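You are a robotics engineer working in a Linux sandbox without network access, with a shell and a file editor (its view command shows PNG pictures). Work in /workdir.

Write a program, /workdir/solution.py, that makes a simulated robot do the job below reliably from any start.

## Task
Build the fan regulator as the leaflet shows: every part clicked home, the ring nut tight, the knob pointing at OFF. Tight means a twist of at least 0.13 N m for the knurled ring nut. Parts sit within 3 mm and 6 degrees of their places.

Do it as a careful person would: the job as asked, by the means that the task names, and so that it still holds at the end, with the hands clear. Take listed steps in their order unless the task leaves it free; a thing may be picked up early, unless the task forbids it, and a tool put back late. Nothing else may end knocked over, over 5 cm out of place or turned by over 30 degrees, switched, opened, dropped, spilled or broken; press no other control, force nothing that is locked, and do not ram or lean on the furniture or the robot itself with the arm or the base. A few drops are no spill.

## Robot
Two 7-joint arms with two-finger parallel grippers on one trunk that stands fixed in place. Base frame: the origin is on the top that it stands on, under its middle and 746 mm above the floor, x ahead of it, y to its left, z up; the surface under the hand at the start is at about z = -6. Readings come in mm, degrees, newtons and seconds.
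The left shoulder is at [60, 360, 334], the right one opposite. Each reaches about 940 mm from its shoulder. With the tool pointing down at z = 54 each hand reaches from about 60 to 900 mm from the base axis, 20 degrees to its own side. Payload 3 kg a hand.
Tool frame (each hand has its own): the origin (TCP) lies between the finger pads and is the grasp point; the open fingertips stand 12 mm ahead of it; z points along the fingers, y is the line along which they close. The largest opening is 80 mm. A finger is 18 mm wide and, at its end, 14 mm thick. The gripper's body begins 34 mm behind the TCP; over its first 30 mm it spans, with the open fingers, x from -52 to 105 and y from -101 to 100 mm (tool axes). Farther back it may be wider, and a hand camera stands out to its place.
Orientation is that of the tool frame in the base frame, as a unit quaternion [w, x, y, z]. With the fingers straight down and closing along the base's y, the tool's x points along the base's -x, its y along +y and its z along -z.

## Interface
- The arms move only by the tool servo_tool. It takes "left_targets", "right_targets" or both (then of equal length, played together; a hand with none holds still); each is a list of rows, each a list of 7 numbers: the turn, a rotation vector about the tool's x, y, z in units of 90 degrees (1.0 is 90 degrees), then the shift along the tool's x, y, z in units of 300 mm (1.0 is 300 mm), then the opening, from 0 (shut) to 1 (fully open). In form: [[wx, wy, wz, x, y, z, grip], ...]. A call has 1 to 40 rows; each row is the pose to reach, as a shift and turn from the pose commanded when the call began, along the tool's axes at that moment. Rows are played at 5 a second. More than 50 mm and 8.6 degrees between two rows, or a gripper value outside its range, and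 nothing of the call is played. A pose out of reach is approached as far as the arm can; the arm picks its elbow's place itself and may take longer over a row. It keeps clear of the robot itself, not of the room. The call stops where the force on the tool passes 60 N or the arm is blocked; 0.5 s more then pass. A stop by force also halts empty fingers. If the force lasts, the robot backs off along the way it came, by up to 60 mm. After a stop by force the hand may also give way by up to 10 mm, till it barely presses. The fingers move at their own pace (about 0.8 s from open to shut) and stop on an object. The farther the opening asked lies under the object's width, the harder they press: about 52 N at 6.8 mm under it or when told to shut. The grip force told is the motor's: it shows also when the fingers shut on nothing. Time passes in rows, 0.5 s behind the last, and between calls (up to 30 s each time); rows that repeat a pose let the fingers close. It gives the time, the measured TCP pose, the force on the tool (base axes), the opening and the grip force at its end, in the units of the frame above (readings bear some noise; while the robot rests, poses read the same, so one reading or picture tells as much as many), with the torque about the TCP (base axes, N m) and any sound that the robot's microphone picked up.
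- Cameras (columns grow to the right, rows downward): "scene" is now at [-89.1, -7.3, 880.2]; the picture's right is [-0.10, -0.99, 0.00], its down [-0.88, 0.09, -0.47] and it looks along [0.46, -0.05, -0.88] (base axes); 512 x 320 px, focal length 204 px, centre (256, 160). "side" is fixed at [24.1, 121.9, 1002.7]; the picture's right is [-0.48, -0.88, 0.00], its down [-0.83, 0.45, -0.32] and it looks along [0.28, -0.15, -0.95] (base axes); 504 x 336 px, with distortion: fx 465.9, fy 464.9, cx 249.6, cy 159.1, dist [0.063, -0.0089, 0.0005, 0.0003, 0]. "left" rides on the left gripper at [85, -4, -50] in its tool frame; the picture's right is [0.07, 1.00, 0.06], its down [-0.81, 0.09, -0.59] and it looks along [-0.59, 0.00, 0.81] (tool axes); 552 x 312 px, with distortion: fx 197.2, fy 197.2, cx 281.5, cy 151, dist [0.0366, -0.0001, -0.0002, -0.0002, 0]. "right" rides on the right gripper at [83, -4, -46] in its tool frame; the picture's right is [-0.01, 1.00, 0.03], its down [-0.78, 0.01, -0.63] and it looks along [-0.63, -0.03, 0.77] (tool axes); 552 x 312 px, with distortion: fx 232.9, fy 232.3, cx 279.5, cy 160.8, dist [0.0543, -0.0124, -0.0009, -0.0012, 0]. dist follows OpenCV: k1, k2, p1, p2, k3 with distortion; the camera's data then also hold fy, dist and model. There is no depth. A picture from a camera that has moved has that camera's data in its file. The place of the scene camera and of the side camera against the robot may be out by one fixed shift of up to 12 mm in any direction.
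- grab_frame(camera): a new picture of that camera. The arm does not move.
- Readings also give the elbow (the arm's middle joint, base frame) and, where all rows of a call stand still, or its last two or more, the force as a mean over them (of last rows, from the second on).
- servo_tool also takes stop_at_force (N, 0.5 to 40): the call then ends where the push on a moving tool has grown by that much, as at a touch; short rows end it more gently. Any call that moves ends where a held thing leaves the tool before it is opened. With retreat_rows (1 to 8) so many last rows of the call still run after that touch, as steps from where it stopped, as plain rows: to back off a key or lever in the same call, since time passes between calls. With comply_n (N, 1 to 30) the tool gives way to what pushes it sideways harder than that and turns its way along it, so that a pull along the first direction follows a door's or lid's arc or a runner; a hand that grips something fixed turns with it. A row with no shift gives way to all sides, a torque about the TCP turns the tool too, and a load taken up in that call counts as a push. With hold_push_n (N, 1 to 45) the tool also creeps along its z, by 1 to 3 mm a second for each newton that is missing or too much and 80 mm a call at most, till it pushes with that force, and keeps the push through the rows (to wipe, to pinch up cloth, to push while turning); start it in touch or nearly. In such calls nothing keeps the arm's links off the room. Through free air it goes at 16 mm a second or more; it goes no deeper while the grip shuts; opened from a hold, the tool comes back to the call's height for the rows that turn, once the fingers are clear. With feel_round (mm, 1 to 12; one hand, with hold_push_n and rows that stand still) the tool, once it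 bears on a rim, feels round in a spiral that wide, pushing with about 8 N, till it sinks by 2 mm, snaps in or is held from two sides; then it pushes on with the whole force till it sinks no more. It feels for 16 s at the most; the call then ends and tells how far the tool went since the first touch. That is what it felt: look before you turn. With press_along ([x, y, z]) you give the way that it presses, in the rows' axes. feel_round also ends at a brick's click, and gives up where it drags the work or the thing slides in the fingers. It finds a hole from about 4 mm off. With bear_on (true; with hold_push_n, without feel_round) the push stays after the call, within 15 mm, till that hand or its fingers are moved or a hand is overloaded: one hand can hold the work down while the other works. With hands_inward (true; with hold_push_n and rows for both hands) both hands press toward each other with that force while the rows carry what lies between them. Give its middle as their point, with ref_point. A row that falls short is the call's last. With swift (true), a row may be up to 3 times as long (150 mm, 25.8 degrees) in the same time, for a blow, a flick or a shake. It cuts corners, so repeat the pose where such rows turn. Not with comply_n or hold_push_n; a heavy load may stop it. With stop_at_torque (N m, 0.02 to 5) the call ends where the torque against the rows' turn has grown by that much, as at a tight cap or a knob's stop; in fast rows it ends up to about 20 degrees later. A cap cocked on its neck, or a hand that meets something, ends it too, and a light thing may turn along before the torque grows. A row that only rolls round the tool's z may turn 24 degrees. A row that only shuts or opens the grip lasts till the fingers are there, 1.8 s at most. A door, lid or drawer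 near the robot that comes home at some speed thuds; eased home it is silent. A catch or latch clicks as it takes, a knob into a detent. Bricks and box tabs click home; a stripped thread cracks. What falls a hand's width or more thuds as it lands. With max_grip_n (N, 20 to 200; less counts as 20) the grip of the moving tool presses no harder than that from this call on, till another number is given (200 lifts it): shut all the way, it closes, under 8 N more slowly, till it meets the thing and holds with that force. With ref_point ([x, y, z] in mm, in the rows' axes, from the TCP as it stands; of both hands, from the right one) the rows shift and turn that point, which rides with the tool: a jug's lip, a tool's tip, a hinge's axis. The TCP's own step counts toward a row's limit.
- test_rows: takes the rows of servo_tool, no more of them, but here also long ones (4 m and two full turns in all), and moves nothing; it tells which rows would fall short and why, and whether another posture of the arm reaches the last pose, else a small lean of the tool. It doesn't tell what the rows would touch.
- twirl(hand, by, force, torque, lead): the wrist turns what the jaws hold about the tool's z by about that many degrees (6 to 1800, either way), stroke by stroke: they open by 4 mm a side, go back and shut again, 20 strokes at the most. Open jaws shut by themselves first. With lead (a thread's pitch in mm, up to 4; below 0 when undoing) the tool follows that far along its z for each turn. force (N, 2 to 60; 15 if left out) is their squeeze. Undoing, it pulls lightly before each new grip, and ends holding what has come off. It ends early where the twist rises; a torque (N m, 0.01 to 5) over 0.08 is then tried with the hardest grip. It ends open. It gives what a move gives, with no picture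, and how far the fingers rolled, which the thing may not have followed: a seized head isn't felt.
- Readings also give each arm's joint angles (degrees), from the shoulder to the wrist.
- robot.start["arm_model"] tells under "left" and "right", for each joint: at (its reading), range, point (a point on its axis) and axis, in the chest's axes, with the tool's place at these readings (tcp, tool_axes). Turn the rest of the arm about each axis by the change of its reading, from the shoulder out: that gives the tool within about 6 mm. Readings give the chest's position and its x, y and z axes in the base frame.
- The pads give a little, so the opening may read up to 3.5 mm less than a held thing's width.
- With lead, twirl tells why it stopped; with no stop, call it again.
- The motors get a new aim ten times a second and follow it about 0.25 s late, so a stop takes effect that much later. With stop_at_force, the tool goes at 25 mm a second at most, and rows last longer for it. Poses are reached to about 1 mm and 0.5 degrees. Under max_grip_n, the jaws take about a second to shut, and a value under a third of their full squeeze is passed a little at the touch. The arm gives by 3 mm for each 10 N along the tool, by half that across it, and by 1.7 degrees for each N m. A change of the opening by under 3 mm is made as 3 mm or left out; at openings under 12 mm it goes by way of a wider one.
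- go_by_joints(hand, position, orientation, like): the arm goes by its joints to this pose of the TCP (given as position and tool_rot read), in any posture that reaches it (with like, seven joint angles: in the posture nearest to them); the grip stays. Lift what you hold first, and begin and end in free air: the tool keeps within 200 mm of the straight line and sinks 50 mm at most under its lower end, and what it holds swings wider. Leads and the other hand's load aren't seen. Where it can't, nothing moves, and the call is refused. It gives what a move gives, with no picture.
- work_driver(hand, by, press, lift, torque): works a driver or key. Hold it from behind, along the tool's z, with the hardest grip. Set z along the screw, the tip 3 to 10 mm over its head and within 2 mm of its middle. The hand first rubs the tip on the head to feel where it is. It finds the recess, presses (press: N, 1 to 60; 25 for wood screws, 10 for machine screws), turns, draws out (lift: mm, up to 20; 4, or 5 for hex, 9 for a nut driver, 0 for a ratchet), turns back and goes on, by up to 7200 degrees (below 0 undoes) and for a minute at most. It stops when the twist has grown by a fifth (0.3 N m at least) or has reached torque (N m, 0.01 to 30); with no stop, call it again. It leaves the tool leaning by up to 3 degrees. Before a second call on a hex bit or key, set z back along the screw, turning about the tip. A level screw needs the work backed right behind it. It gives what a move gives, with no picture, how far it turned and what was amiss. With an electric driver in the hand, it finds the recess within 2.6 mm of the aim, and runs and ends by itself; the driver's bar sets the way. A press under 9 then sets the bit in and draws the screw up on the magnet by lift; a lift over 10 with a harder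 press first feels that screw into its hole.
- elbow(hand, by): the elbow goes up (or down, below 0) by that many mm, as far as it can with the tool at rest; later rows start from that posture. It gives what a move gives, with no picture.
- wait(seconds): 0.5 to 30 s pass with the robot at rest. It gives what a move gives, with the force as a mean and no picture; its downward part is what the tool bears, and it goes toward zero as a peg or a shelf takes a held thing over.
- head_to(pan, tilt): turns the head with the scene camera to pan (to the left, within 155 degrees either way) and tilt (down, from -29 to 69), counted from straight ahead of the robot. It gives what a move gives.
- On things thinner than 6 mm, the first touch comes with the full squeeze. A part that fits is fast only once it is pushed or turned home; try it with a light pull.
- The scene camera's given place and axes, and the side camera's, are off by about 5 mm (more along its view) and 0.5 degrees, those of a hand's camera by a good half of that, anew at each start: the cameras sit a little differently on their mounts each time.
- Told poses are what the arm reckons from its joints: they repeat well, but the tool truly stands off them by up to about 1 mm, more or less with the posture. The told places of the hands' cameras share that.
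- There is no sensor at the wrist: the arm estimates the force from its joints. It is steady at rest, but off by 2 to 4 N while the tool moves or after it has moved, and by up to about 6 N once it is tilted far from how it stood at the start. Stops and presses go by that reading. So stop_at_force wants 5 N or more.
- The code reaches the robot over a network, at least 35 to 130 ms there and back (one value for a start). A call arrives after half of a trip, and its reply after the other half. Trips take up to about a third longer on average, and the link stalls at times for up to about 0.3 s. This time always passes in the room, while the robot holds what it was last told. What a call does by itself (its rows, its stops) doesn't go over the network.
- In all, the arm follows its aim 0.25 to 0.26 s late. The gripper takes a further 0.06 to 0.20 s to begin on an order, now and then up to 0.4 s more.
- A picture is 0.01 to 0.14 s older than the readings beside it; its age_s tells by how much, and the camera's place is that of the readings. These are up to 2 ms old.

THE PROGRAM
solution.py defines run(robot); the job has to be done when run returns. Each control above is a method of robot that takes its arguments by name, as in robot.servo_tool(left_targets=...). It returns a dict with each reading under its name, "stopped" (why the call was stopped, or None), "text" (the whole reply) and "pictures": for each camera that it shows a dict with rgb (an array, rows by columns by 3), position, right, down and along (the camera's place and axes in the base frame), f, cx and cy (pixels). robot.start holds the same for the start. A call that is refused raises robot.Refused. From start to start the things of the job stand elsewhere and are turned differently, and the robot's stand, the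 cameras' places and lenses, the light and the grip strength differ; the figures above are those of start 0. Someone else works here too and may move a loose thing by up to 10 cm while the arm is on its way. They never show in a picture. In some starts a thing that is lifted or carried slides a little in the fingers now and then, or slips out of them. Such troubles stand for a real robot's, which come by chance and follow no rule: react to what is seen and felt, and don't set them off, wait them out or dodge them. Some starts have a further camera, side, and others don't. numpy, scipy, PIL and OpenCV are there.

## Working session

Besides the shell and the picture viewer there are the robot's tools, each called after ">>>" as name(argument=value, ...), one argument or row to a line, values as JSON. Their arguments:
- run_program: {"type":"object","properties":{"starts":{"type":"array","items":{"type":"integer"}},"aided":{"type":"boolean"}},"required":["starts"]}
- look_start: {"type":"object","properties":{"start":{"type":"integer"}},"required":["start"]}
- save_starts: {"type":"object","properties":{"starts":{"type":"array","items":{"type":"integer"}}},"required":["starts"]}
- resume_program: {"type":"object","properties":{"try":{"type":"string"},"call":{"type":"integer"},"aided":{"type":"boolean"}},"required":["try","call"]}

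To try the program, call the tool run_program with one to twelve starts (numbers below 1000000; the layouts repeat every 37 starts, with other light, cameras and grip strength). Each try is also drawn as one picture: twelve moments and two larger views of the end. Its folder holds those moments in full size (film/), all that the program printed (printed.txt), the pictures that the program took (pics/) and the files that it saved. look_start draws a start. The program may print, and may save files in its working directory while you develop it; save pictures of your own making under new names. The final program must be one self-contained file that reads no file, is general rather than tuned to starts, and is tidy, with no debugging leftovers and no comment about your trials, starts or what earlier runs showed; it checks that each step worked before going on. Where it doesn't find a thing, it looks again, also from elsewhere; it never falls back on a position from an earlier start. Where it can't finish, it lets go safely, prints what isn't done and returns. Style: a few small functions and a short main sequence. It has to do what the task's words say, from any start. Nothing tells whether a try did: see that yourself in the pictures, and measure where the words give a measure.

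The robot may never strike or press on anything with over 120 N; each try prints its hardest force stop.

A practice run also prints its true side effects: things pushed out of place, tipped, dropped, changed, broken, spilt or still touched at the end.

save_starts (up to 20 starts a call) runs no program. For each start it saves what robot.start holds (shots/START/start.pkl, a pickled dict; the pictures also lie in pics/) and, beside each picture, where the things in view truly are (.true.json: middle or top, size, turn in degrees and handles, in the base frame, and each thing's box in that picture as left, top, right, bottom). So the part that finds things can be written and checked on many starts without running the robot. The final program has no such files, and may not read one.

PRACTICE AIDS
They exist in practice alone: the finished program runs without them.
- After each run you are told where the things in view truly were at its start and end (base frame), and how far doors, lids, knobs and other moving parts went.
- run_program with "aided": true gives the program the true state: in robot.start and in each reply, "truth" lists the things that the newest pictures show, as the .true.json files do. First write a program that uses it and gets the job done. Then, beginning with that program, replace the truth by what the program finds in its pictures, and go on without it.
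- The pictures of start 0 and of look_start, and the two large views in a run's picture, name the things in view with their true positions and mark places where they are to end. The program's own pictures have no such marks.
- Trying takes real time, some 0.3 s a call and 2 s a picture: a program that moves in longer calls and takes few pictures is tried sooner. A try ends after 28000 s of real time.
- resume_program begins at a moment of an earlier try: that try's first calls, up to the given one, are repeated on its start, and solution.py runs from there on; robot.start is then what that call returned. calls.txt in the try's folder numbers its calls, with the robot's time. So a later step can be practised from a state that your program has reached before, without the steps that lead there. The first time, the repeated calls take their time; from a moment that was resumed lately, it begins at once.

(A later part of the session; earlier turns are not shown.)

```bash
cd /workdir/dev; cat a_core.py c_kit.py d_move.py
```

```text
"""Builds the fan regulator as its leaflet shows.

The hands' cameras find each part by its colour and measure it by fitting its shape to
several pictures. Parts that lie on a side are stood up on the mat, then each is set in its
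place and pressed home. Lengths are in mm, angles in degrees, poses are 4 x 4 matrices.
"""
import collections
import contextlib
import copy
import functools
import itertools
import re

import cv2
import numpy as np
from scipy.spatial.transform import Rotation

X, Y, Z = np.eye(3)
log = print  # DEBUG


class Failed(Exception):
    """A step did not work."""


def best(options):
    """Of pairs of a score and an option, the option that scores highest."""
    return max(options, key=lambda pair: pair[0])[1]


# ---------------------------------------------------------------- geometry

def shift(*offset):
    pose = np.eye(4)
    pose[:3, 3] = offset[0] if len(offset) == 1 else offset
    return pose


def turn(rotvec):
    pose = np.eye(4)
    pose[:3, :3] = cv2.Rodrigues(np.radians(np.asarray(rotvec, float)))[0]
    return pose


def rotvec_of(pose):
    return Rotation.from_matrix(pose[:3, :3]).as_rotvec(degrees=True)


def placed(pose, position):
    """The pose's orientation at another position."""
    return shift(np.asarray(position) - pose[:3, 3]) @ pose


def apply(pose, points):
    return np.asarray(points) @ pose[:3, :3].T + pose[:3, 3]


inv = np.linalg.inv
norm = np.linalg.norm


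def unit(v):
    return v / (norm(v, axis=-1, keepdims=True) + 1e-12)


def wrap(angle, about=0.0):
    return (angle - about + 180.0) % 360.0 - 180.0 + about


def bearing(v):
    return np.degrees(np.arctan2(v[1], v[0]))


def angle_between(a, b):
    return np.degrees(np.arccos(np.clip(unit(a) @ unit(b), -1, 1)))


def swing(a, b):
    """The shortest turn that takes direction a to b, as a rotation vector."""
    return unit(np.cross(a, b)) * angle_between(a, b)


def are_near(a, b, mm, degrees):
    return norm(a[:3, 3] - b[:3, 3]) < mm and norm(rotvec_of(inv(a) @ b)) < degrees


def difference(a, b):
    """The shift and the turn from pose a to b, along the outer axes."""
    return np.r_[b[:3, 3] - a[:3, 3], rotvec_of(b @ inv(a))]


def hand_pose(position, yaw, tilt=0.0):
    """Fingers down, the camera looking along yaw; a positive tilt raises the camera."""
    return shift(position) @ turn(yaw * Z) @ turn((tilt + 180) * Y)


def line(start, goal, step=40.0, share=1.0):
    """Poses from start to goal, or over a share of that way, close enough together to be rows."""
    way, spin = goal[:3, 3] - start[:3, 3], rotvec_of(inv(start) @ goal)
    count = int(max(norm(way) / step, norm(spin) / 7.5)) + 1
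    return [shift(way * t) @ start @ turn(spin * t) for t in np.linspace(0, share, count + 1)[1:]]


def through(start, waypoints):
    return [pose for a, b in zip([start] + waypoints, waypoints) for pose in line(a, b)]


# ---------------------------------------------------------------- arms

class View:
    """A picture of a hand's camera, with the tool's pose at that moment."""

    def __init__(self, picture, tool, arm):
        self.tool, self.arm, self.width = tool, arm, arm.width
        self.rgb = np.asarray(picture["rgb"], np.float32)
        self.focal = np.array([picture["f"], picture.get("fy", picture["f"])])
        self.centre = np.array([picture["cx"], picture["cy"]]) - 0.5
        self.dist = np.asarray(picture.get("dist", np.zeros(5)), float)

    @property
    def camera(self):
        return self.tool @ self.arm.mount

    def project(self, points):
        local = apply(inv(self.camera), points)
        depth = np.maximum(local[..., 2], 1.0)
        x, y = np.clip(local[..., 0] / depth, -2, 2), np.clip(local[..., 1] / depth, -1.2, 1.2)
        k1, k2, p1, p2, k3 = self.dist
        r2 = np.minimum(x * x + y * y, 1.3 * np.sum((self.centre / self.focal) ** 2))
        radial = 1 + r2 * (k1 + r2 * (k2 + r2 * k3))
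        bent = [x * radial + 2 * p1 * x * y + p2 * (r2 + 2 * x * x),
                y * radial + 2 * p2 * x * y + p1 * (r2 + 2 * y * y)]
        return np.stack(bent, -1) * self.focal + self.centre

    def rays(self, pixels):
        flat = (np.asarray(pixels, float).reshape(-1, 1, 2) - self.centre) / self.focal
        flat = cv2.undistortPoints(flat, np.eye(3), self.dist)[:, 0]
        return unit(np.c_[flat, np.ones(len(flat))]) @ self.camera[:3, :3].T

    def on_plane(self, pixels, height):
        rays, eye = self.rays(pixels), self.camera[:3, 3]
        return eye + rays * ((height - eye[2]) / np.minimum(rays[:, 2:], -1e-3))


def camera_pose(picture):
    pose = shift(picture["position"])
    pose[:3, :3] = np.array([picture["right"], picture["down"], picture["along"]]).T
    return pose


class Arm:
    EASY_JOINTS = np.array([[-100, -45, -1, 60, -60, 10, -175], [100, 60, 1, 160, 60, 140, 85]])
    LAST_JOINTS = np.array([[-150, -70, -2, 32, -115, -25, -203], [150, 90, 2, 173, 115, 170, 113]])

    def __init__(self, robot, side, sounds):
        self.robot, self.side, self.sounds = robot, side, sounds
        self.sign = 1 if side == "left" else -1
        model, chest = robot.start["arm_model"][side], robot.start["chest position"]
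        self.links = list(zip(np.add(model["point"], chest), np.array(model["axis"]), model["at"]))
        self.shoulder = self.links[0][0]
        self.opening, self.load = 80.0, None
        self.note(robot.start)
        self.first_pose = self.pose
        self.mount = self.told_mount = inv(self.pose) @ camera_pose(robot.start["pictures"][side])

    def call(self, control, **arguments):
        try:
            return self.note(getattr(self.robot, control)(**arguments))
        except self.robot.Refused as refusal:
            raise Failed(f"the robot refused a call ({refusal})") from refusal

    def note(self, reply):
        w, x, y, z = reply[self.side + "_tool_rot"]
        self.pose = shift(reply[self.side + "_position"])
        self.pose[:3, :3] = Rotation.from_quat([x, y, z, w]).as_matrix()
        self.width = reply[self.side + "_width"]
        self.force = np.array(reply[self.side + "_contact_force"])
        self.joints = np.array(reply[self.side + "_joint angles"])
        self.elbow = np.array(reply[self.side + "_elbow"])
        self.sounds += re.findall(r"\w+", str(reply.get("heard") or ""))
        self.reply = reply  # DEBUG
        return reply

    @property
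    def position(self):
        return self.pose[:3, 3]

    def look(self):
        reply = self.robot.grab_frame(camera=self.side)
        picture = reply["pictures"][self.side]
        return View(picture, camera_pose(picture) @ inv(self.told_mount), self)

    def rows(self, poses):
        rows, spin = [], np.zeros(3)
        for step in inv(self.pose) @ np.array(poses):
            short = rotvec_of(step)
            spin = min(short, short - 360 * unit(short), key=lambda option: norm(option - spin))
            rows.append(np.r_[spin / 90, step[:3, 3] / 300, self.opening / 80].tolist())
        return {self.side + "_targets": rows}

    def play(self, poses, **options):
        """Runs through the poses; tells what stopped the arm, if anything did."""
        for first in range(0, len(poses), 35):
            batch = line(self.pose, poses[first]) + poses[first + 1:first + 35]
            if stop := self.call("servo_tool", **self.rows(batch[:40]), **options)["stopped"]:
                return stop
        return None

    def is_at(self, pose, mm, degrees):
        return are_near(self.pose, pose, mm, degrees)

    def move(self, goal, step=40.0, **options):
        return self.play(line(self.pose, goal, step), **options)

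    def settle(self, goal):
        """Takes out what is left of the way to the goal, bit by bit because short moves overshoot."""
        for _ in range(4):
            if not self.is_at(goal, 0.5, 0.5):
                self.play(line(self.pose, goal, share=0.6))

    def wait(self):
        self.call("wait", seconds=0.5)

    def set_opening(self, opening, most_squeeze=200):
        self.opening = float(np.clip(opening, 0, 80))
        self.play([self.pose], max_grip_n=most_squeeze)

    def can_follow(self, poses):
        poses = poses[::-(len(poses) // 40 + 1)][::-1]
        try:
            reply = self.robot.test_rows(**self.rows(poses))
        except self.robot.Refused as refusal:
            log("   refused", refusal)  # DEBUG
            return False
        if "fall short" in reply["text"]: log("   short", self.side, poses[-1][:3, 3], self.posture(poses[-1]), len(poses), reply["text"].split("(")[1][:70])  # DEBUG
        return "fall short" not in reply["text"]

    def raise_elbow(self):
        """The elbow drifts sideways as the wrist turns; this brings it up again."""
        out = apply(self.pose, -150 * Z) - self.shoulder
        if abs(unit(np.cross(out, Z)) @ (self.elbow - self.shoulder)) > 90:
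            self.call("elbow", hand=self.side, by=150)

    def forward(self, joints):
        """The tool's pose at these joint angles, how it moves with each of them, and the elbow's place."""
        pose, points, axes = np.eye(4), [], []
        for (point, axis, first), angle in zip(self.links, joints):
            points.append(apply(pose, point))
            axes.append(pose[:3, :3] @ axis)
            pose = pose @ shift(point) @ turn((angle - first) * axis) @ shift(-point)
        pose = pose @ self.first_pose
        return pose, np.c_[np.radians(np.cross(axes, pose[:3, 3] - points)), axes].T, points[3]

    def step_toward(self, joints, pose, moving=1):
        """The least turn of the moving joints that takes the tool toward the pose, and how far off it was."""
        reached, slopes, _ = self.forward(joints)
        slopes, error = slopes * moving, difference(reached, pose)
        step = np.linalg.solve(slopes.T @ slopes + 1e-3 * np.eye(7), slopes.T @ error)
        return step * 30 / max(abs(step).max(), 30), norm(error)

    def postures_along(self, poses):
        """The joint angles that the arm will pick by itself as it runs through the poses."""
        joints = self.joints
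        for pose in np.repeat(poses, 2, 0):
            joints = joints + self.step_toward(joints, pose)[0]
            yield joints

    def posture(self, pose):
        """The joint angles that reach the pose with the elbow up, or None."""
        heading = bearing(apply(pose, -150 * Z) - self.shoulder)
        yaw = bearing(-(turn(swing(pose[:3, 2], -Z)) @ pose)[:3, 0])
        joints = np.array([-self.sign * heading, 25, 0, 120, 0, 45, self.sign * (yaw - heading)])
        for _ in range(14):
            step, error = self.step_toward(joints, pose, np.arange(7) != 2)
            if error < 0.3:
                return np.r_[joints[:6], wrap(joints[6], -45)]
            joints = joints + step
        return None

    def strain(self, pose):
        """Zero for an easy pose, about one at a joint's limit, infinite beyond."""
        joints = self.posture(pose)
        if joints is None:
            return np.inf
        used = np.maximum((joints - self.EASY_JOINTS) / (self.LAST_JOINTS - self.EASY_JOINTS), 0)
        return np.sum(used ** 2) if used.max() < 1 else np.inf

    def sweep(self, start, goal):
        """Poses from start to goal with the joints turning evenly, so that none runs into a limit."""
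        first, last = self.posture(start), self.posture(goal)
        if first is None or last is None:
            return line(start, goal)
        fine = [self.forward(joints)[0] for joints in np.linspace(first, last, int(abs(last - first).max() / 1.5) + 2)]
        poses = [start]
        for pose, beyond in zip(fine, fine[1:]):
            if len(line(poses[-1], beyond)) > 1:
                poses.append(pose)
        return poses[1:] + [goal]


# ---------------------------------------------------------------- the kit
# Sizes are nominal; the kit's true scale is measured. The nest's frame has its origin on the
# mat under the base's middle, x along the base to the robot's right and y toward the leaflet.

class Part:
    """A part of the kit.

    The seat is its place in the nest's frame, and free is how much of its foot the fingers
    must leave free there. Its outline looks the same after each of the turns; its marks
    (middle, half breadth, half length) then tell which way round it is.
    """

    def __init__(self, name, colours, shape, seat, free, turns=(), marks=(), lead=12):
        self.name, self.colours, self.shape, self.free, self.lead = name, colours, shape, free, lead
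        self.seat, self.marks = np.array(seat, float), np.array(marks)
        self.round = len(shape.corners[0]) == 48
        self.size = np.ptp(shape.corners[0], axis=0)
        self.small = self.size.max() < 40
        self.middle = self.size[2] / 2 * Z
        self.ways_round = spins(2 if self.small and not self.round else 1)
        self.turns = np.array([shift(self.middle) @ pose @ shift(-self.middle) for pose in turns])


def spins(count):
    return [turn(360 * k / count * Z) for k in range(count)]


def block(name, colour, size, x, marks=None):
    """A block for a pocket of the board. Unless it has other marks, labels lie near its top."""
    width, depth, height = size
    labels = [((side * width / 2, 0, height - 5), 3.2 * Z, -6 * side * Y) for side in (1, -1)]
    return Part(name, [colour], Shape([(outline(width, depth), 0, height)], spacing=1.2),
                (x, 0, 14), 7.5, FLIPS, marks or labels)


FLIPS = [np.eye(4), turn(180 * X)]

# A colour: hue and how far off it may be, least and most saturation, least and most lightness.
ANY = (-9, 9)
GREEN, BLUE = (170, 40, 0.2, 9, *ANY), (245, 30, 0.33, 9, *ANY)
YELLOW, BRASS = (80, 17, 0.5, 9, -0.6, 9), (77, 15, 0.45, 9, *ANY)
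RED, BROWN, MAROON = (25, 29, 0.4, 9, *ANY), (42, 25, 0.22, 1.2, -9, 0.4), (15, 30, 0.12, 0.9, -9, 0.4)
WHITE, BLACK, GLARE = (0, 180, 0, 0.42, -0.1, 9), (0, 180, 0, 0.28, -9, 0.2), (0, 180, 0, 0.8, 0.35, 9)

POCKETS = [(-45, 10, 22), (-27, 12, 27), (0, 26, 30), (24, 8, 18), (36.5, 9, 32), (50, 10, 20)]
BOARD = Part("circuit board", [GREEN], Shape(
    [(outline(116, 48, 2), 0, 6)],
    [(outline(w + 0.3, d + 0.3, x=x), 6) for x, w, d in POCKETS] + [(circle(4, x, 19), 6) for x in (-50, 50)],
    spacing=2), (0, 0, 12), 0.6, spins(2), [((x, 19, 6), 3 * Y, -4 * X) for x in (-50, 50)])
SWITCH = Part("rotary switch", [BROWN, BRASS], Shape(
    [(outline(26, 30), 0, 18), (circle(9), 18, 37), (circle(6), 37, 51)]), (0, 0, 14), 7.5)
LARGE = block("large capacitor", YELLOW, (11.6, 26.6, 19), -27)
MEDIUM = block("medium capacitor", BLUE, (9.6, 21.6, 17), -45)
SMALL = block("small capacitor", RED, (7.6, 17.6, 15), 24)
RESISTOR = block("ceramic resistor", WHITE, (9, 32, 16), 36.5)
TERMINAL = block("terminal block", GREEN, (10, 20, 15), 50, [(15.3 * Z, 3.2 * X, 7 * Y)])
COVER = Part("cover", [WHITE], Shape(
    [(outline(128, 58, 4), 0, 30), (circle(3.5, -20, -20), 30, 33)], [(circle(10.5), 30)],
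    spacing=2), (0, 0, 8.3), 16, spins(2), [((-20, -20, 31), 5 * X, 4 * Y)], lead=33)
DIAL = Part("dial plate", [MAROON], Shape(
    [(outline(54, 54, 5), 0, 4)], [(circle(10), 4), (circle(4, -20, -20), 4)]),
    (0, 0, 38.6), 0.5, spins(4), [((0, 20.5, 4), 4 * Y, -7 * X), ((-20, -20, 4), 3 * X, 3 * Y)], lead=32)
NUT = Part("ring nut", [BRASS], Shape([(circle(23.6), 0, 7)], [(circle(10), 6.8)], spacing=1.2),
           (0, 0, 43), 1.2, lead=28)
KNOB = Part("knob", [BLACK], Shape([(circle(30), 0, 18, 0.94)], [(outline(2.4, 11.6, y=7.1), 18.2)]),
            (0, 0, 52.7), 2, [flip @ spin for flip in FLIPS for spin in spins(48)],
            [((0, 7.2, 18.2), 3.6 * X, 4 * Y)], lead=17)
PARTS = [BOARD, SWITCH, SMALL, MEDIUM, LARGE, TERMINAL, RESISTOR, COVER, DIAL, NUT, KNOB]

SIDES = list(itertools.product((1, -1), (1, -1)))
NEST = Shape([(outline(128, 58, 4), 0, 8), (outline(120.5, 51.5, 2), 8, 12)]
             + [(circle(3.5, x, 19), 12, 19.3) for x in (-50, 50)]
             + [(outline(32, 9.6, y=35.1 * v), 0, 6.2) for v in (1, -1)]
             + [(outline(9.6, 14.6, x=70.2 * u), 0, 6.2) for u in (1, -1)]
             + [(outline(9.6, 24.5, x=70.2 * u, y=27.65 * v), 0, 6.2) for u, v in SIDES]
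             + [(outline(24.6, 9.6, x=62.7 * u, y=35.1 * v), 0, 6.2) for u, v in SIDES], spacing=2.5)
MAT = Shape([(outline(700, 250, y=-10), -12, 0)], spacing=8)
RESTS = Shape([(outline(8, 56, x=x, y=40), 0, 12) for x in (-245, -185)]
              + [(outline(30, 30, x=285, y=52), 0, 12)], spacing=500)
TABLE = Shape([(outline(4000, 4000), -500, -12)], spacing=500)
HEADROOM = Shape([(outline(4000, 4000), -500, 45)], spacing=500)
WALLS = Shape([(outline(400, 4000, x=x), 0, 2000) for x in (-920, 920)] + [(outline(4000, 400, y=610), 0, 2000)],
              spacing=500)
LEAFLET = Shape([(outline(420, 297, y=148.5), -3, 0)], spacing=8)
LEAFLET_ROOM = Shape([(outline(430, 320, y=148.5), -160, 3)], spacing=500)
LEAFLET_LEAN = 60.0

# The robot's trunk and the room that it keeps round its arms' feet, in the base frame; and their flat plates.
STAND = Shape([(circle(120), -20, 20), (circle(80), 0, 900)]
              + [(circle(178, 60, 360 * v), 0, 450) for v in (1, -1)]
              + [(circle(198, 60, 360 * v), 40, 85) for v in (1, -1)], spacing=500)
PLATES = Shape([(outline(259, 190, x=29.5, y=355 * v), -20, 0) for v in (1, -1)], spacing=500)

# ---------------------------------------------------------------- moving about

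def box_points(low, high, spacing):
    """Points over the surface of a box."""
    axes = [np.linspace(a, b, int(np.ceil((b - a) / spacing)) + 1) for a, b in zip(low, high)]
    points = np.stack(np.meshgrid(*axes), -1).reshape(-1, 3)
    return points[np.any((points == low) | (points == high), 1)]


FINGER_POINTS = np.vstack([box_points(c.min(0), c.max(0), 3.6) for c in FINGER.corners])
BODY_POINTS = np.vstack([box_points([-24, -103, -60], [24, 103, -32], 7),
                         box_points([-34, -103, -100], [34, 103, -70], 30),
                         box_points([-52.5, -20, -80], [-24, 20, -45], 12),
                         *[np.c_[circle(124)[::2], np.full(12, z)] for z in range(-105, -300, -45)]])
CAMERA_POINTS = box_points([-24, -16, -28], [24, 16, 1], 10)


def hand_points(arm, tool, opening):
    return np.vstack([finger.outer(FINGER_POINTS) for finger in fingers(tool, opening)]
                     + [apply(tool, BODY_POINTS), apply(tool @ arm.mount, CAMERA_POINTS)])


def is_clear(points, obstacles, margin):
    for thing in obstacles:
        local = thing.inner(points)
        near = (local > thing.shape.low - margin) & (local < thing.shape.high + margin)
        near = near[:, 0] & near[:, 1] & near[:, 2]
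        if near.any() and thing.shape.distance(local[near]).min() < margin:
            return False
    return True


def raised(pose, height):
    return shift(max(height - pose[2, 3], 0) * Z) @ pose


def routes(arm, goal, obstacles):
    """Clear ways to the goal: up, across and down, the shortest first."""
    hub = hand_pose([370, 200 * arm.sign, 0], -35 * arm.sign)
    for lift, stops in [(0, []), (40, []), (90, []), (90, [hub]), (200, []), (200, [hub]), (330, [hub])]:
        height = min(arm.position[2], goal[2, 3], 150) + lift
        corners = [raised(pose, height) for pose in [arm.pose, *stops, goal]]
        across = [pose for a, b in zip(corners, corners[1:]) for pose in arm.sweep(a, b)]
        if all(is_clear(swept_points(arm, pose), obstacles, 9) for pose in across[:-1]):
            yield through(arm.pose, [corners[0], *across, goal])


def swept_points(arm, tool):
    points = hand_points(arm, tool, max(arm.width, arm.opening))
    return np.vstack([points, apply(tool, arm.load.outer(arm.load.shape.edges[::3, :3]))]) if arm.load else points


def suits_elbow(arm, path, walls, twist):
    """Whether the elbow stays off the walls along the path, and the upper arm within this twist."""
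    postures = np.array(list(arm.postures_along(path)))
    elbows = np.array([arm.forward(joints)[2] for joints in postures[::2]])
    return (abs(postures[:, 2]).max() < max(abs(arm.joints[2]) + 20, twist)
            and all(wall.distance(elbows).min() > min(wall.distance(elbows[0]) - 5, 135) for wall in walls))


def travel(bench, arm, goal, onward=(), twist=80):
    """Takes the hand to the goal if it can get there and on through the onward poses."""
    arm.raise_elbow()
    for path in itertools.islice(routes(arm, goal, bench.airspace()), 4):
        whole = path + through(goal, list(onward))
        if not suits_elbow(arm, whole, bench.walls, twist): log("   ELBOW", twist, arm.side, arm.joints, goal[:3, 3], arm.posture(goal), list(arm.postures_along(whole))[-1].round())  # DEBUG
        if suits_elbow(arm, whole, bench.walls, twist) and arm.can_follow(whole):
            if twist > 80: log("   PARK TWISTED", arm.side, arm.joints)  # DEBUG
            stop = arm.play(path)
            if stop: log("   stopped", stop[:120], arm.position, arm.joints)  # DEBUG
            if stop and "near the other arm" not in stop:
                raise Failed("the part slipped out" if "left the tool" in stop else "the arm was stopped on its way")
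            if arm.is_at(goal, 15, 8) and not arm.is_at(goal, 1.5, 1):
                arm.wait()
                arm.settle(goal)
            if not arm.is_at(goal, 5, 3): log("   travel missed", arm.side, goal[:3, 3], arm.position, arm.joints, arm.reply["stopped"])  # DEBUG
            return arm.is_at(goal, 5, 3)
    return False


PARKED = [10, -2, 0, 48, 0, 134, 10]


def park(bench, arm):
    """Raises the arm high above everything, where it can untwist without swinging."""
    home = arm.forward(PARKED)[0]
    arrived = arm.is_at(home, 50, 3) or any(travel(bench, arm, shift(-40 * Z) @ home, (), twist) for twist in (80, 160))
    if not arrived:
        log("   PARK BY JOINTS", arm.side, arm.position, arm.joints)  # DEBUG
        path = line(arm.pose, raised(arm.pose, 300))
        arm.play(path if suits_elbow(arm, path, bench.walls, 160) else path[:2])
    if not arrived or abs(arm.joints - PARKED)[::2].max() > 20:
        before = arm.joints  # DEBUG
        arm.call("go_by_joints", hand=arm.side, position=home[:3, 3].tolist(), orientation=[0, 0, 1, 0], like=PARKED)
        log("   untwist", arm.side, before.round(), "UNWIND ODD %s" % arm.joints if abs(arm.joints - PARKED).max() > 8 else "")  # DEBUG


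Viewpoint = collections.namedtuple("Viewpoint", "cost arm pose sight wrist")


def viewpoints(arm, target, ceiling):
    """Poses above the ceiling from which the hand's camera sees the target."""
    inward = unit(np.cross(target - arm.shoulder, Z))
    points = hand_points(arm, np.eye(4), 80)
    for yaw, lean, tilt in itertools.product(range(0, 360, 30), (0, -20, -40, 20), (0, 25)):
        pose = shift(target) @ turn(lean * inward) @ hand_pose([0, 0, 0], yaw, tilt) @ shift(-arm.mount[:3, 3])
        sight = (pose @ turn(-(34 + tilt / 3) * Y))[:3, 2]
        distance = max((apply(pose, points)[:, 2].min() - ceiling) / sight[2], 135)
        pose = shift(-distance * sight) @ pose
        strain = arm.strain(pose) if distance < 240 and sight[2] < -0.55 else np.inf
        if strain < 1.5:
            yield Viewpoint(strain + (abs(lean) + tilt + distance) / 100, arm, pose, sight, arm.posture(pose)[6])


def look_around(bench, arms, target, count=3):
    """Pictures of the target from different sides."""
    obstacles, views, taken = bench.obstacles(), [], []
    tall = [thing for thing in obstacles if thing.distance(target) > 8]
    options = [option for arm in arms for option in viewpoints(arm, target, bench.ceiling(target))
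               if not any(thing.hides(target - 150 * option.sight, np.array([target]), 5)[0] for thing in tall)
               and is_clear(hand_points(arm, option.pose, 80), obstacles, 10)]

    def cost(option):
        likeness = sum(max(1 - angle_between(option.sight, sight) / 50, 0) for sight in taken)
        detour = abs(option.wrist - option.arm.joints[6]) / 600 + 2 * (option.arm is not bench.active)
        return option.cost + 2.5 * likeness + detour

    for _ in range(min(len(options), 25)):
        options.sort(key=cost)
        option = options.pop(0)
        option.arm.opening = 80
        if bench.go(option.arm, option.pose):
            views.append(option.arm.look())
            taken.append(option.sight)
        if len(views) == count:
            break
    return views
```

```bash
cd /workdir/dev; cat f_plan.py g_bench.py dbg.py; cat ev.sh lg.sh sp.sh ed.py res.py
```

```text
# ---------------------------------------------------------------- planning grasps

TILT_RANGE = (-25, 50)
PAD = np.array(list(itertools.product(np.arange(-8.5, 9), [0], np.arange(-5.5, 12))))
PAD_SHIFTS = np.array(sorted(itertools.product(np.arange(-16, 16.1, 0.4), [0], np.arange(-30, 4, 0.4)), key=norm))

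# Held is the part's pose in the shut hand, tilt that of the hand as it sets the part down.
Grasp = collections.namedtuple("Grasp", "cost pose opening held width tilt final")
Move = collections.namedtuple("Move", "arm grasp target")


def closing_lines(part, thing):
    """The roughly level lines along which the jaws can close on the part."""
    x, y, z = thing.pose[:3, :3].T
    lines = [x, y, z]
    if part.round:
        level = unit(np.cross(z, Z)) if abs(z[2]) < 0.97 else x
        lines = [apply(turn(angle * z), level) for angle in range(0, 180, 15)] + [z]
    return [sign * line for line in lines for sign in (1, -1) if abs(line[2]) < 0.6]


def turnings(part, thing, hand):
    """The faces that this hand can bring uppermost, with its tilt at setting down and the angle left to topple."""
    closing, axis = hand[:3, 1], thing.pose[:3, 2]
    first = axis if abs(closing @ axis) < 0.5 else unit(Z - closing[2] * closing) if part.round else thing.pose[:3, 0]
    for quarter in range(4):
        face = apply(turn(90 * quarter * closing), first)
        wanted = bearing([-face @ hand[:3, 2], face @ hand[:3, 0]])
        tilt, leeway = np.clip(wanted, *TILT_RANGE), 16
        if part is SWITCH and face @ axis > 0.99:  # It may lean on its shaft, and then has farther to turn.
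            tilt, leeway = np.clip(wanted - 20, tilt, 66), 26
        if abs(wanted - tilt) < leeway and (face @ axis > axis[2] + 0.1 or face[2] > 0.7):
            yield face, tilt, abs(wanted - tilt)


def grasp_on(part, thing, hand, aim, margins):
    """The hand's pose with the pads as near the aim as the fingertips' margins allow, and the area that they hold."""
    corners = thing.outer(part.shape.corners[0])
    places, allowed = aim + (PAD_SHIFTS - 3 * Z) @ hand[:3, :3].T, True
    for up, margin in margins:
        allowed &= places @ up - abs(up @ hand[:3, :3]) @ [9, 0, 12] >= (corners @ up).min() + margin
    pose = placed(hand, places[allowed.argmax()])
    pad = apply(pose, PAD + (np.ptp(corners @ hand[:3, 1]) / 2 - 0.7) * Y)
    return pose, np.sum(thing.distance(pad) < 0) * allowed.any()


def square_grasps(part, thing, offsets=(0,)):
    """Ways to hold the part squarely; those that stand it up cost less, and those that can seat it least."""
    corners, (_, lengthwise, axis) = thing.outer(part.shape.corners[0]), thing.pose[:3, :3].T
    for closing, tilt in itertools.product(closing_lines(part, thing), (0, 15, -15, 32, *TILT_RANGE, 57)):
        level = hand_pose([0, 0, 0], bearing(closing) - 90)
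        hand = turn(swing(level[:3, 1], closing)) @ level @ turn(tilt * Y)
        length, width, height = np.ptp(corners @ np.c_[level[:3, 0], closing, Z], axis=0)
        ready = (axis[2] > 0.99 and abs(tilt) < (40 if part in (BOARD, DIAL) else 6)
                 and (abs(closing @ lengthwise) > 0.99 or part.round or part is DIAL))
        for (face, end_tilt, topple), final, rise, offset in itertools.product(
                turnings(part, thing, hand), {False, ready}, {0, 3, 6, max(height - 7, 0)}, offsets):
            free = part.free if final else max(0.8, 1.25 * (end_tilt - TILT_RANGE[1]))
            margins = [(Z, min(0.8, part.free) + rise), (-(hand @ turn(-end_tilt * Y))[:3, 2], free)]
            pose, area = grasp_on(part, thing, hand, thing.outer(part.middle) + offset * length * level[:3, 0], margins)
            if area >= 22 and width < 72:
                cost = (abs(tilt) / 60 + 20 / area + rise / 10 + 3 * abs(offset) + abs(closing[2])
                        + max(topple - 16, 0) / 8 + max(end_tilt - TILT_RANGE[1], 0) / 20 - 4 * (face @ axis + final))
                yield Grasp(cost, pose, min(width + 16, 80), inv(pose) @ thing.pose, width, end_tilt, final)


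def easy_grasps(part, thing):
    for grasp in square_grasps(part, thing):
        yield from (grasp, grasp._replace(cost=grasp.cost + 0.3, opening=grasp.width + 8))


def awkward_grasps(part, thing):
    """Ways to get the part out of a corner: the jaws come off its middle or askew, and square it as they shut."""
    corners, middle = thing.outer(part.shape.corners[0]), thing.outer(part.middle)
    yaws = [0] if part.round and abs(thing.pose[2, 2]) > 0.97 else (0, 15, -15, 30, -30, 45)
    rolls = (0, 10, -10, 18, -18) if np.ptp(corners[:, 2]) > 20 else [0]
    for grasp in square_grasps(part, thing, (0, 0.13, -0.13, 0.26, -0.26)):
        carried_level = abs(angle_between(grasp.pose[:3, 2], -Z) - abs(grasp.tilt)) < 8 and not grasp.final
        for yaw, roll in itertools.product(yaws, rolls) if carried_level else [(0, 0)]:
            pose = shift(middle) @ turn(yaw * Z) @ turn(roll * grasp.pose[:3, 0]) @ shift(-middle) @ grasp.pose
            span = np.ptp(corners @ pose[:3, 1])
            for aside, room in [(0, 14), (0, 7)] + [(side * aside, 7) for aside in (12, 25) for side in (1, -1)]:
                if span + room + 2 * abs(aside) <= 81:
                    yield grasp._replace(cost=grasp.cost + abs(yaw) / 60 + abs(roll) / 20 + abs(aside) / 25 + 4 / room,
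                                         pose=pose @ shift(aside * Y), opening=min(span + room + 2 * abs(aside), 80))


def effort(arm, pose, opening, obstacles):
    """The arm's strain in lowering the hand to the pose; infinite where the hand doesn't fit there."""
    points = hand_points(arm, pose, opening)
    points[(points - pose[:3, 3]) @ pose[:3, 2] > 0, 2] += 2.3  # The fingertips may come near the ground.
    if not is_clear(points, obstacles, 2.5):
        return np.inf
    return max(arm.strain(pose), arm.strain(shift(60 * Z) @ pose))


def stages(bench, part, arm):
    """Free places on the mat, the roomiest and handiest first."""
    radius = norm(part.shape.high - part.shape.low) / 2
    spots = bench.nest.outer(np.mgrid[-280:281:20, radius - 120:100 - radius:15, :1].T.reshape(-1, 3))
    room = np.min([thing.distance(spots + 5 * Z) for thing in bench.standing()], 0) - radius
    score = np.minimum(room, 50) - norm(spots[:, :2] - [330, 60 * arm.sign], axis=1) / 10
    for _ in range(6):
        spot = spots[score.argmax()]
        score[norm(spots - spot, axis=1) < 50] = -np.inf
        yield spot


def set_downs(bench, part, grasp, arm):
    """Efforts and poses in which this grasp can set the part down so that the hand can take it further."""
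    others = bench.obstacles(without=part)
    for spot, yaw in itertools.product(stages(bench, part, arm), range(0, 360, 30)):
        there = bench.loose[part].at(hand_pose(spot, yaw, grasp.tilt) @ grasp.held)
        there = there.at(shift(spot - [*there.outer(part.middle)[:2], there.corners()[:, 2].min()]) @ there.pose)
        strain, (x, _, z) = effort(arm, there.pose @ inv(grasp.held), grasp.width + 20, others), there.pose[:3, :3].T
        if strain < 0.6 and is_clear(there.outer(part.shape.edges[:, :3]), bench.standing(part), 6) and any(
                all(effort(arm, hand_pose(spot + off, bearing(way), tilt), part.size[1] + 16, others) < 0.6
                    for off in ring(outline(16, 16), 16))
                for way, tilt in ([(x, 0), (-x, 0)] if abs(z[2]) > 0.7 else zip((-z, z), TILT_RANGE))):
            yield strain, there.pose


def seats(bench, part, grasp, arm):
    """Efforts and poses in which this grasp can seat the part. The nut goes on with the wrist straight."""
    seat = bench.seated(part).pose
    if part is NUT:
        seat = seat @ turn((bearing(seat[:3, 3] - arm.shoulder) - bearing(-(seat @ inv(grasp.held))[:3, 0])) * Z)
    others = bench.obstacles(without=part)[:-len(bench.built())]
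    for spin in part.ways_round:
        strain = effort(arm, seat @ spin @ inv(grasp.held), grasp.width + 8, others)
        yield (10 if part is NUT else 3) * strain, seat @ spin


def reluctance(bench, arm, pose):
    """What it costs to change arms, and to come in a way that was tried on this part before."""
    if any(move.arm is arm and are_near(move.grasp.pose, pose, 2, 4) for move in bench.out_of_reach):
        return np.inf
    tried = [move.grasp.pose for move in bench.tried + bench.out_of_reach
             if move.arm is arm and are_near(move.grasp.pose, pose, 25, 181)]
    return 0.5 * (arm is not bench.active) + sum(
        are_near(old, pose, 15, 12) + 0.7 * (angle_between(old[:3, 2], pose[:3, 2]) < 8) for old in tried)


def best_move(bench, part, grasps):
    """The best of the grasps' ways to bring the part a step nearer to its seat, or None."""
    choice, least, served, obstacles = None, np.inf, set(), bench.obstacles()
    for grasp, arm in itertools.product(sorted(grasps(part, bench.loose[part]), key=lambda g: g.cost), bench.arms):
        kind = arm, grasp.pose[:3, :3].tobytes(), grasp.tilt, grasp.final
        if kind in served or grasp.cost > least:
            continue
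        cost = grasp.cost + effort(arm, grasp.pose, grasp.opening, obstacles)
        cost += reluctance(bench, arm, grasp.pose) if cost < least else 0
        if cost < least:
            served.add(kind)
            for strain, target in itertools.islice((seats if grasp.final else set_downs)(bench, part, grasp, arm), 2):
                if cost + strain < least:
                    choice, least = Move(arm, grasp, target), cost + strain
    return choice


def drags(bench, part):
    """Ways to drag the part into the open: room to spare, arm, pose with the shut fingertips on the part, shift."""
    def room(points):
        return min(other.distance(points).min() for other in bench.standing(part))

    thing, others = bench.loose[part], bench.obstacles(without=part)
    rim = thing.outer(part.shape.edges[::3, :3]) + 2 * Z
    ways = [way for way in ring(circle(90), 0)
            if is_clear(np.vstack([rim + k * way / 4 for k in (1, 2, 3, 4)]), others, 0)]
    ways = sorted(ways, key=lambda way: -room(rim + way) - 0.02 * way @ np.mean(ways, 0))
    top = np.r_[thing.outer(part.middle)[:2], thing.outer(part.shape.corners[0])[:, 2].max()]
    for way, arm, yaw, tilt in itertools.product(ways[:1], bench.arms, range(0, 360, 10), (20, 35, 48, 56)):
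        pose = hand_pose(top, yaw, tilt) @ shift(9, 0, -12)
        strain = max(effort(arm, there, 0, others) for there in (pose, shift(way) @ pose))
        if strain < np.inf:
            yield min(room(hand_points(arm, pose, 0)), 30) - 10 * strain, arm, pose, way


# ---------------------------------------------------------------- the bench

class Bench:
    """What is known of the things on the table. One arm works at a time, by its own measure of the nest."""

    def __init__(self, robot):
        self.sounds = []  # What was heard since work on the present part began.
        self.arms = [Arm(robot, side, self.sounds) for side in ("right", "left")]
        self.active, self.leaflet, self.stand = self.arms[0], None, Thing(STAND, np.eye(4))
        self.nests, self.middles = {}, {}  # For each arm: where the base is, and where it was at first.
        self.loose, self.handled, self.fitted, self.walls = {}, set(), [], []
        self.survey_offsets = itertools.cycle(np.array([(0, 0, 0), (25, 60, 25), (10, -60, 50)]))
        self.tried, self.out_of_reach = [], []  # Moves made with the present part, and that an arm couldn't follow.
        self.doubts = []  # Parts and places where a close look didn't find them.

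    @property
    def nest(self):
        return self.nests[self.active]

    @property
    def clicked(self):
        return self.sounds.count("snap") > self.sounds.count("pop")

    def seated(self, part):
        return Thing(part.shape, self.nest.frame(part.seat), self.nest.scale)

    def built(self):
        return [self.nest] + [self.seated(part) for part in self.fitted]

    def lying(self, without=None):
        return [thing for part, thing in self.loose.items() if part is not without]

    def screens(self, part=None):
        """The things that may hide a part."""
        return [self.nest.like(MAT), *self.built(), *self.lying(part)]

    def standing(self, without=None):
        """Everything that stands on the table or the mat."""
        return [self.nest.like(RESTS), self.stand, self.leaflet.like(LEAFLET_ROOM), *self.lying(without), *self.built()]

    def obstacles(self, without=None):
        return [self.nest.like(TABLE), self.nest.like(MAT), *self.walls, *self.standing(without)]

    def floor(self, points):
        """The height of the table, the mat or what is built on it, under each point."""
        heights = height_map(self.nest, tuple(self.fitted))
        cells = np.clip(np.round(self.nest.inner(points)[..., :2] + 600).astype(int), 0, 1199)
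        return self.nest.position[2] + self.nest.scale * heights[cells[..., 1], cells[..., 0]]

    def ceiling(self, point):
        """The height above which the hand and its load pass over everything near the point."""
        near = [thing for thing in self.built() + self.lying() if norm((thing.position - point)[:2]) < 65]
        return max(thing.corners()[:, 2].max() for thing in [self.nest.like(HEADROOM), *near]) + 11

    def above(self, arm, pose):
        return shift((self.ceiling(pose[:3, 3]) - swept_points(arm, pose)[:, 2].min()) * Z) @ pose

    def airspace(self):
        return [self.nest.like(HEADROOM), *self.obstacles()] if self.leaflet else []

    def use(self, arm):
        if arm is not self.active or abs(arm.joints[2]) > 60:
            park(self, self.active)
        self.active = arm

    def go(self, arm, pose, onward=()):
        self.use(arm)
        return travel(self, arm, pose, onward)

    def go_above(self, arm, pose, opening):
        """Takes the hand to above the pose, if it can go down to it from there."""
        arm.opening = opening
        return self.go(arm, self.above(arm, pose), [pose])

    def sights(self, views):
        clutter = [self.leaflet, self.stand, self.stand.like(PLATES), *self.built()]
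        return [Sight(view, self.nests[view.arm], clutter) for view in views]


@functools.lru_cache(maxsize=1)
def height_map(nest, fitted):
    """Heights over the nest's frame, a cell to the millimetre."""
    solids = [MAT.corners[0] * [0.997, 0.992, 1], *RESTS.corners, *NEST.corners]
    solids += [part.shape.corners[0] + part.seat for part in fitted]
    heights = np.full((1200, 1200), -12.0)
    for corners in sorted(solids, key=lambda corners: corners[-1, 2]):
        cv2.fillConvexPoly(heights, np.round(corners[:len(corners) // 2, :2] + 600).astype(np.int32), corners[-1, 2])
    return heights


def survey(bench):
    """Pictures of the whole table from both hands; each survey takes them from other places."""
    views, offset = [], next(bench.survey_offsets)
    for arm in sorted(bench.arms, key=lambda arm: arm is not bench.active):
        arm.opening = 80
        for x, y, tilt in [(390, 370, 20), (285, 370, 42), (245, 120, 35), (390, 120, 20)]:
            if bench.go(arm, hand_pose(offset + [x, 40 + y * arm.sign, 290], 0, tilt) @ shift(-arm.mount[:3, 3])):
                views.append(arm.look())
    if not views:
        raise Failed("no hand got to look at the table")
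    return views


def calibrate(bench, arm, views):
    """Measures the nest, the kit's scale and how the arm's camera truly sits on its hand."""
    bench.use(arm)
    nest, views = bench.nest, [view for view in views if view.arm is arm]
    for side in (1, -1):
        for yaw in (60, -90):
            heading = bearing(nest.position - arm.shoulder) + side * arm.sign * yaw
            if bench.go(arm, hand_pose(nest.position, heading, 35) @ shift(-88 * Z)):
                views.append(arm.look())
        views += look_around(bench, [arm], nest.outer(12 * Z), 4)
        arm.mount = arm.told_mount
        found, quality = fit(nest, views, [5, 5, 5, 0, 0, 2, 0.03, 5, 3, 5, 0.4, 0.4, 0.4], (16, 8, 5, 3, 2, 1.5, 1.5))
        log("calibrated", arm.side, len(views), "q%.2f" % quality, found.position, round(found.scale, 3), arm.mount[:3, 3] - arm.told_mount[:3, 3], TRUTH and brief(TRUTH.get("regulator base")))  # DEBUG
        if quality > 0.42:
            bench.nests[arm], bench.middles[arm] = found, found.position
            return
    raise Failed("the regulator's base was not found")


def measure_bench(bench, views):
    """Finds the mat and the leaflet in the views, then measures the nest from close by."""
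    mat, mat_quality = find_mat(views)
    leaflet, leaflet_quality = find_leaflet(views, mat.like(NEST))
    log("mat q%.2f" % mat_quality, mat.position, "leaflet q%.2f" % leaflet_quality, leaflet.outer([0, 193, 0]), TRUTH and brief(TRUTH.get("fan regulator leaflet")))  # DEBUG
    if min(mat_quality, leaflet_quality) < 0.2:
        raise Failed("the kit's mat and leaflet were not found")
    bench.nests, bench.leaflet = dict.fromkeys(bench.arms, mat.like(NEST)), leaflet
    bench.walls = [Thing(WALLS, mat.pose)]
    for arm in sorted(bench.arms, key=lambda arm: arm is not bench.active):
        calibrate(bench, arm, views)
    bench.leaflet, _ = find_leaflet(views, bench.nest)
    log("leaflet", bench.leaflet.outer([0, 193, 0]))  # DEBUG


def take_stock(bench, views):
    """Notes roughly where each loose part lies, the large ones first so that they aren't taken for small ones."""
    sights, bench.loose = bench.sights(views), {}
    for part in sorted(set(PARTS) - set(bench.fitted), key=lambda part: -part.size.prod()):
        thing = search(part, sights, bench)
        if thing:
            bench.loose[part] = thing
        log(" stock", part.name, [round(float(o[0]), 2) for o in search.debug[1:]], versus(part, thing))  # DEBUG


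def find_kit(bench):
    """Finds the nest and the parts round it, looking again from elsewhere if need be."""
    for _ in range(4):
        try:
            views = survey(bench)
            measure_bench(bench, views)
            return take_stock(bench, views)
        except Failed as failure:
            print(f"Looking again: {failure}.")
    raise Failed("the kit was not found")


import pickle,time,traceback,os
np.set_printoptions(suppress=True,linewidth=200,precision=2)
LOG=[]; TAG=['']; TRUTH={}
_logf=open('log.txt','w')
def log(*a): print(*a,file=_logf,flush=True)
def _look(arm):
    r=arm.robot.grab_frame(camera=arm.side); p=dict(r['pictures'][arm.side])
    if r.get('heard'): log('HEARD IN LOOK',r['heard'])
    v=View(p,camera_pose(p)@inv(arm.told_mount),arm); v.index=len(LOG); v.truth=r.get('truth')
    TRUTH.update({t['name']:t for t in v.truth or []})
    LOG.append(dict(tag=TAG[0],side=arm.side,pic=p,tool=v.tool,width=arm.width,told=arm.told_mount,mount=arm.mount,truth=r.get('truth'),q=arm.joints,t=arm.reply['t']))
    return v
Arm.look=_look
def dump(): pickle.dump(LOG,open('shots.pkl','wb'))
TNAME={'cover':'regulator cover','ring nut':'knurled ring nut','knob':'regulator knob'}
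def tru(part): return TRUTH.get(TNAME.get(part.name,part.name))
def brief(t): return t and [t[k] for k in ('centre','yaw','tilt','foot_top_z')]
def versus(part,thing):
    t=tru(part)
    if not thing: return 'none'
    c=thing.outer(part.shape.high[2]/2*Z); tilt=angle_between(thing.pose[:3,2],Z)
    if not t: return '@%s tilt %.0f'%(c.round(1),tilt)
    return 'err %s tilt %.0f/%d'%((c-t['centre']).round(1),tilt,t['tilt'])+(' yaw %.0f'%wrap(bearing(thing.pose[:3,0])-t['yaw']) if tilt<10 else '')
class Spy:
    def __init__(s,robot): s._r=robot; s.start=robot.start; s.Refused=robot.Refused; s.n=0; s.f=open('spy.txt','w')
    def __getattr__(s,name):
        def call(**kw):
            s.n+=1; r=getattr(s._r,name)(**kw)
            side=kw.get('hand') or ('left' if 'left_targets' in kw else 'right')
            if name not in ('grab_frame','test_rows'):
                extra={k:v for k,v in r.items() if not k.startswith(('left','right','chest','head')) and k not in ('text','pictures','truth','t','stopped')}
                print(s.n,'t%.0f'%r['t'],name,side[0],{k:(len(v) if 'targets' in k else v) for k,v in kw.items() if k!='hand'},*[r[side+k] for k in ('_position','_contact_force','_moment','_width','_grip_force')],np.round(r[side+'_joint angles']).astype(int).tolist(),r['stopped'] or '',extra or '',file=s.f,flush=True)
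            return r
        return call
KEEP_GOING=False
run2=globals().get('run')
def run(robot):
    TRUTH.update({t['name']:t for t in robot.start.get('truth') or []}); t0=time.time()
    spy=Spy(robot)
    if 'right' not in robot.start['pictures']: spy.start={**robot.start,'pictures':{s:robot.grab_frame(camera=s)['pictures'][s] for s in ('left','right')}}
    try: run2(spy)
    except Exception: log(traceback.format_exc()); print('EXC')
    finally: dump(); log('real %.0f cpu %.0f pics %d'%(time.time()-t0,time.process_time(),len(LOG)))
#!/bin/bash
for d in /workdir/runs/$1*; do echo "== $(basename $d)"; grep -v stroke $d/log.txt | grep -E "stopped|PARK BY|DRAG|FINGERTIPS|pop|thud|crack|GAVE|NOT FITTED|FAILED|Trace|CLINGS|missed|refused" | sed 's/\.0\([],]\)/\1/g; s/  */ /g; s/; the commanded pose[a-z ]*//; s/\[ /[/g' | cut -c1-170 | head -${2:-14}; done
#!/bin/bash
cat /workdir/runs/$1*/log.txt | grep -v -E "^True|options" | sed 's/\.0\([],]\)/\1/g; s/  */ /g; s/; the commanded pose[a-z ]*//; s/\[ /[/g' | cut -c1-${2:-260}
#!/bin/bash
awk -v a=$2 -v b=$3 '$1>=a && $1<=b' /workdir/runs/$1/spy.txt | sed "s/  */ /g; s/\[ /[/g; s/servo_tool //; s/'[a-z]*_targets': //; s/, /,/g" | cut -c1-${4:-230}
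def sub(f,a,b,n=1):
    s=open(f).read(); assert s.count(a)==n,(f,a[:60],s.count(a)); open(f,'w').write(s.replace(a,b))
def between(f,a,b,new):
    s=open(f).read(); assert s.count(a)==1,(f,a,s.count(a)); i=s.index(a); j=s.index(b,i+1) if b else len(s); open(f,'w').write(s[:i]+new+s[j:])
_init=Arm.__init__
def _init2(self,robot,side,sounds):
    _init(self,robot,side,sounds); m=robot.start['arm_model'][side]
    self.first_pose=shift(np.add(m['tcp'],robot.start['chest position'])); self.first_pose[:3,:3]=Rotation.from_matrix(np.array(m['tool_axes']).T).as_matrix()
Arm.__init__=_init2
_advance=advance
def advance(bench,part):
    if part is SWITCH: raise Failed("test ends")
    _advance(bench,part)
```

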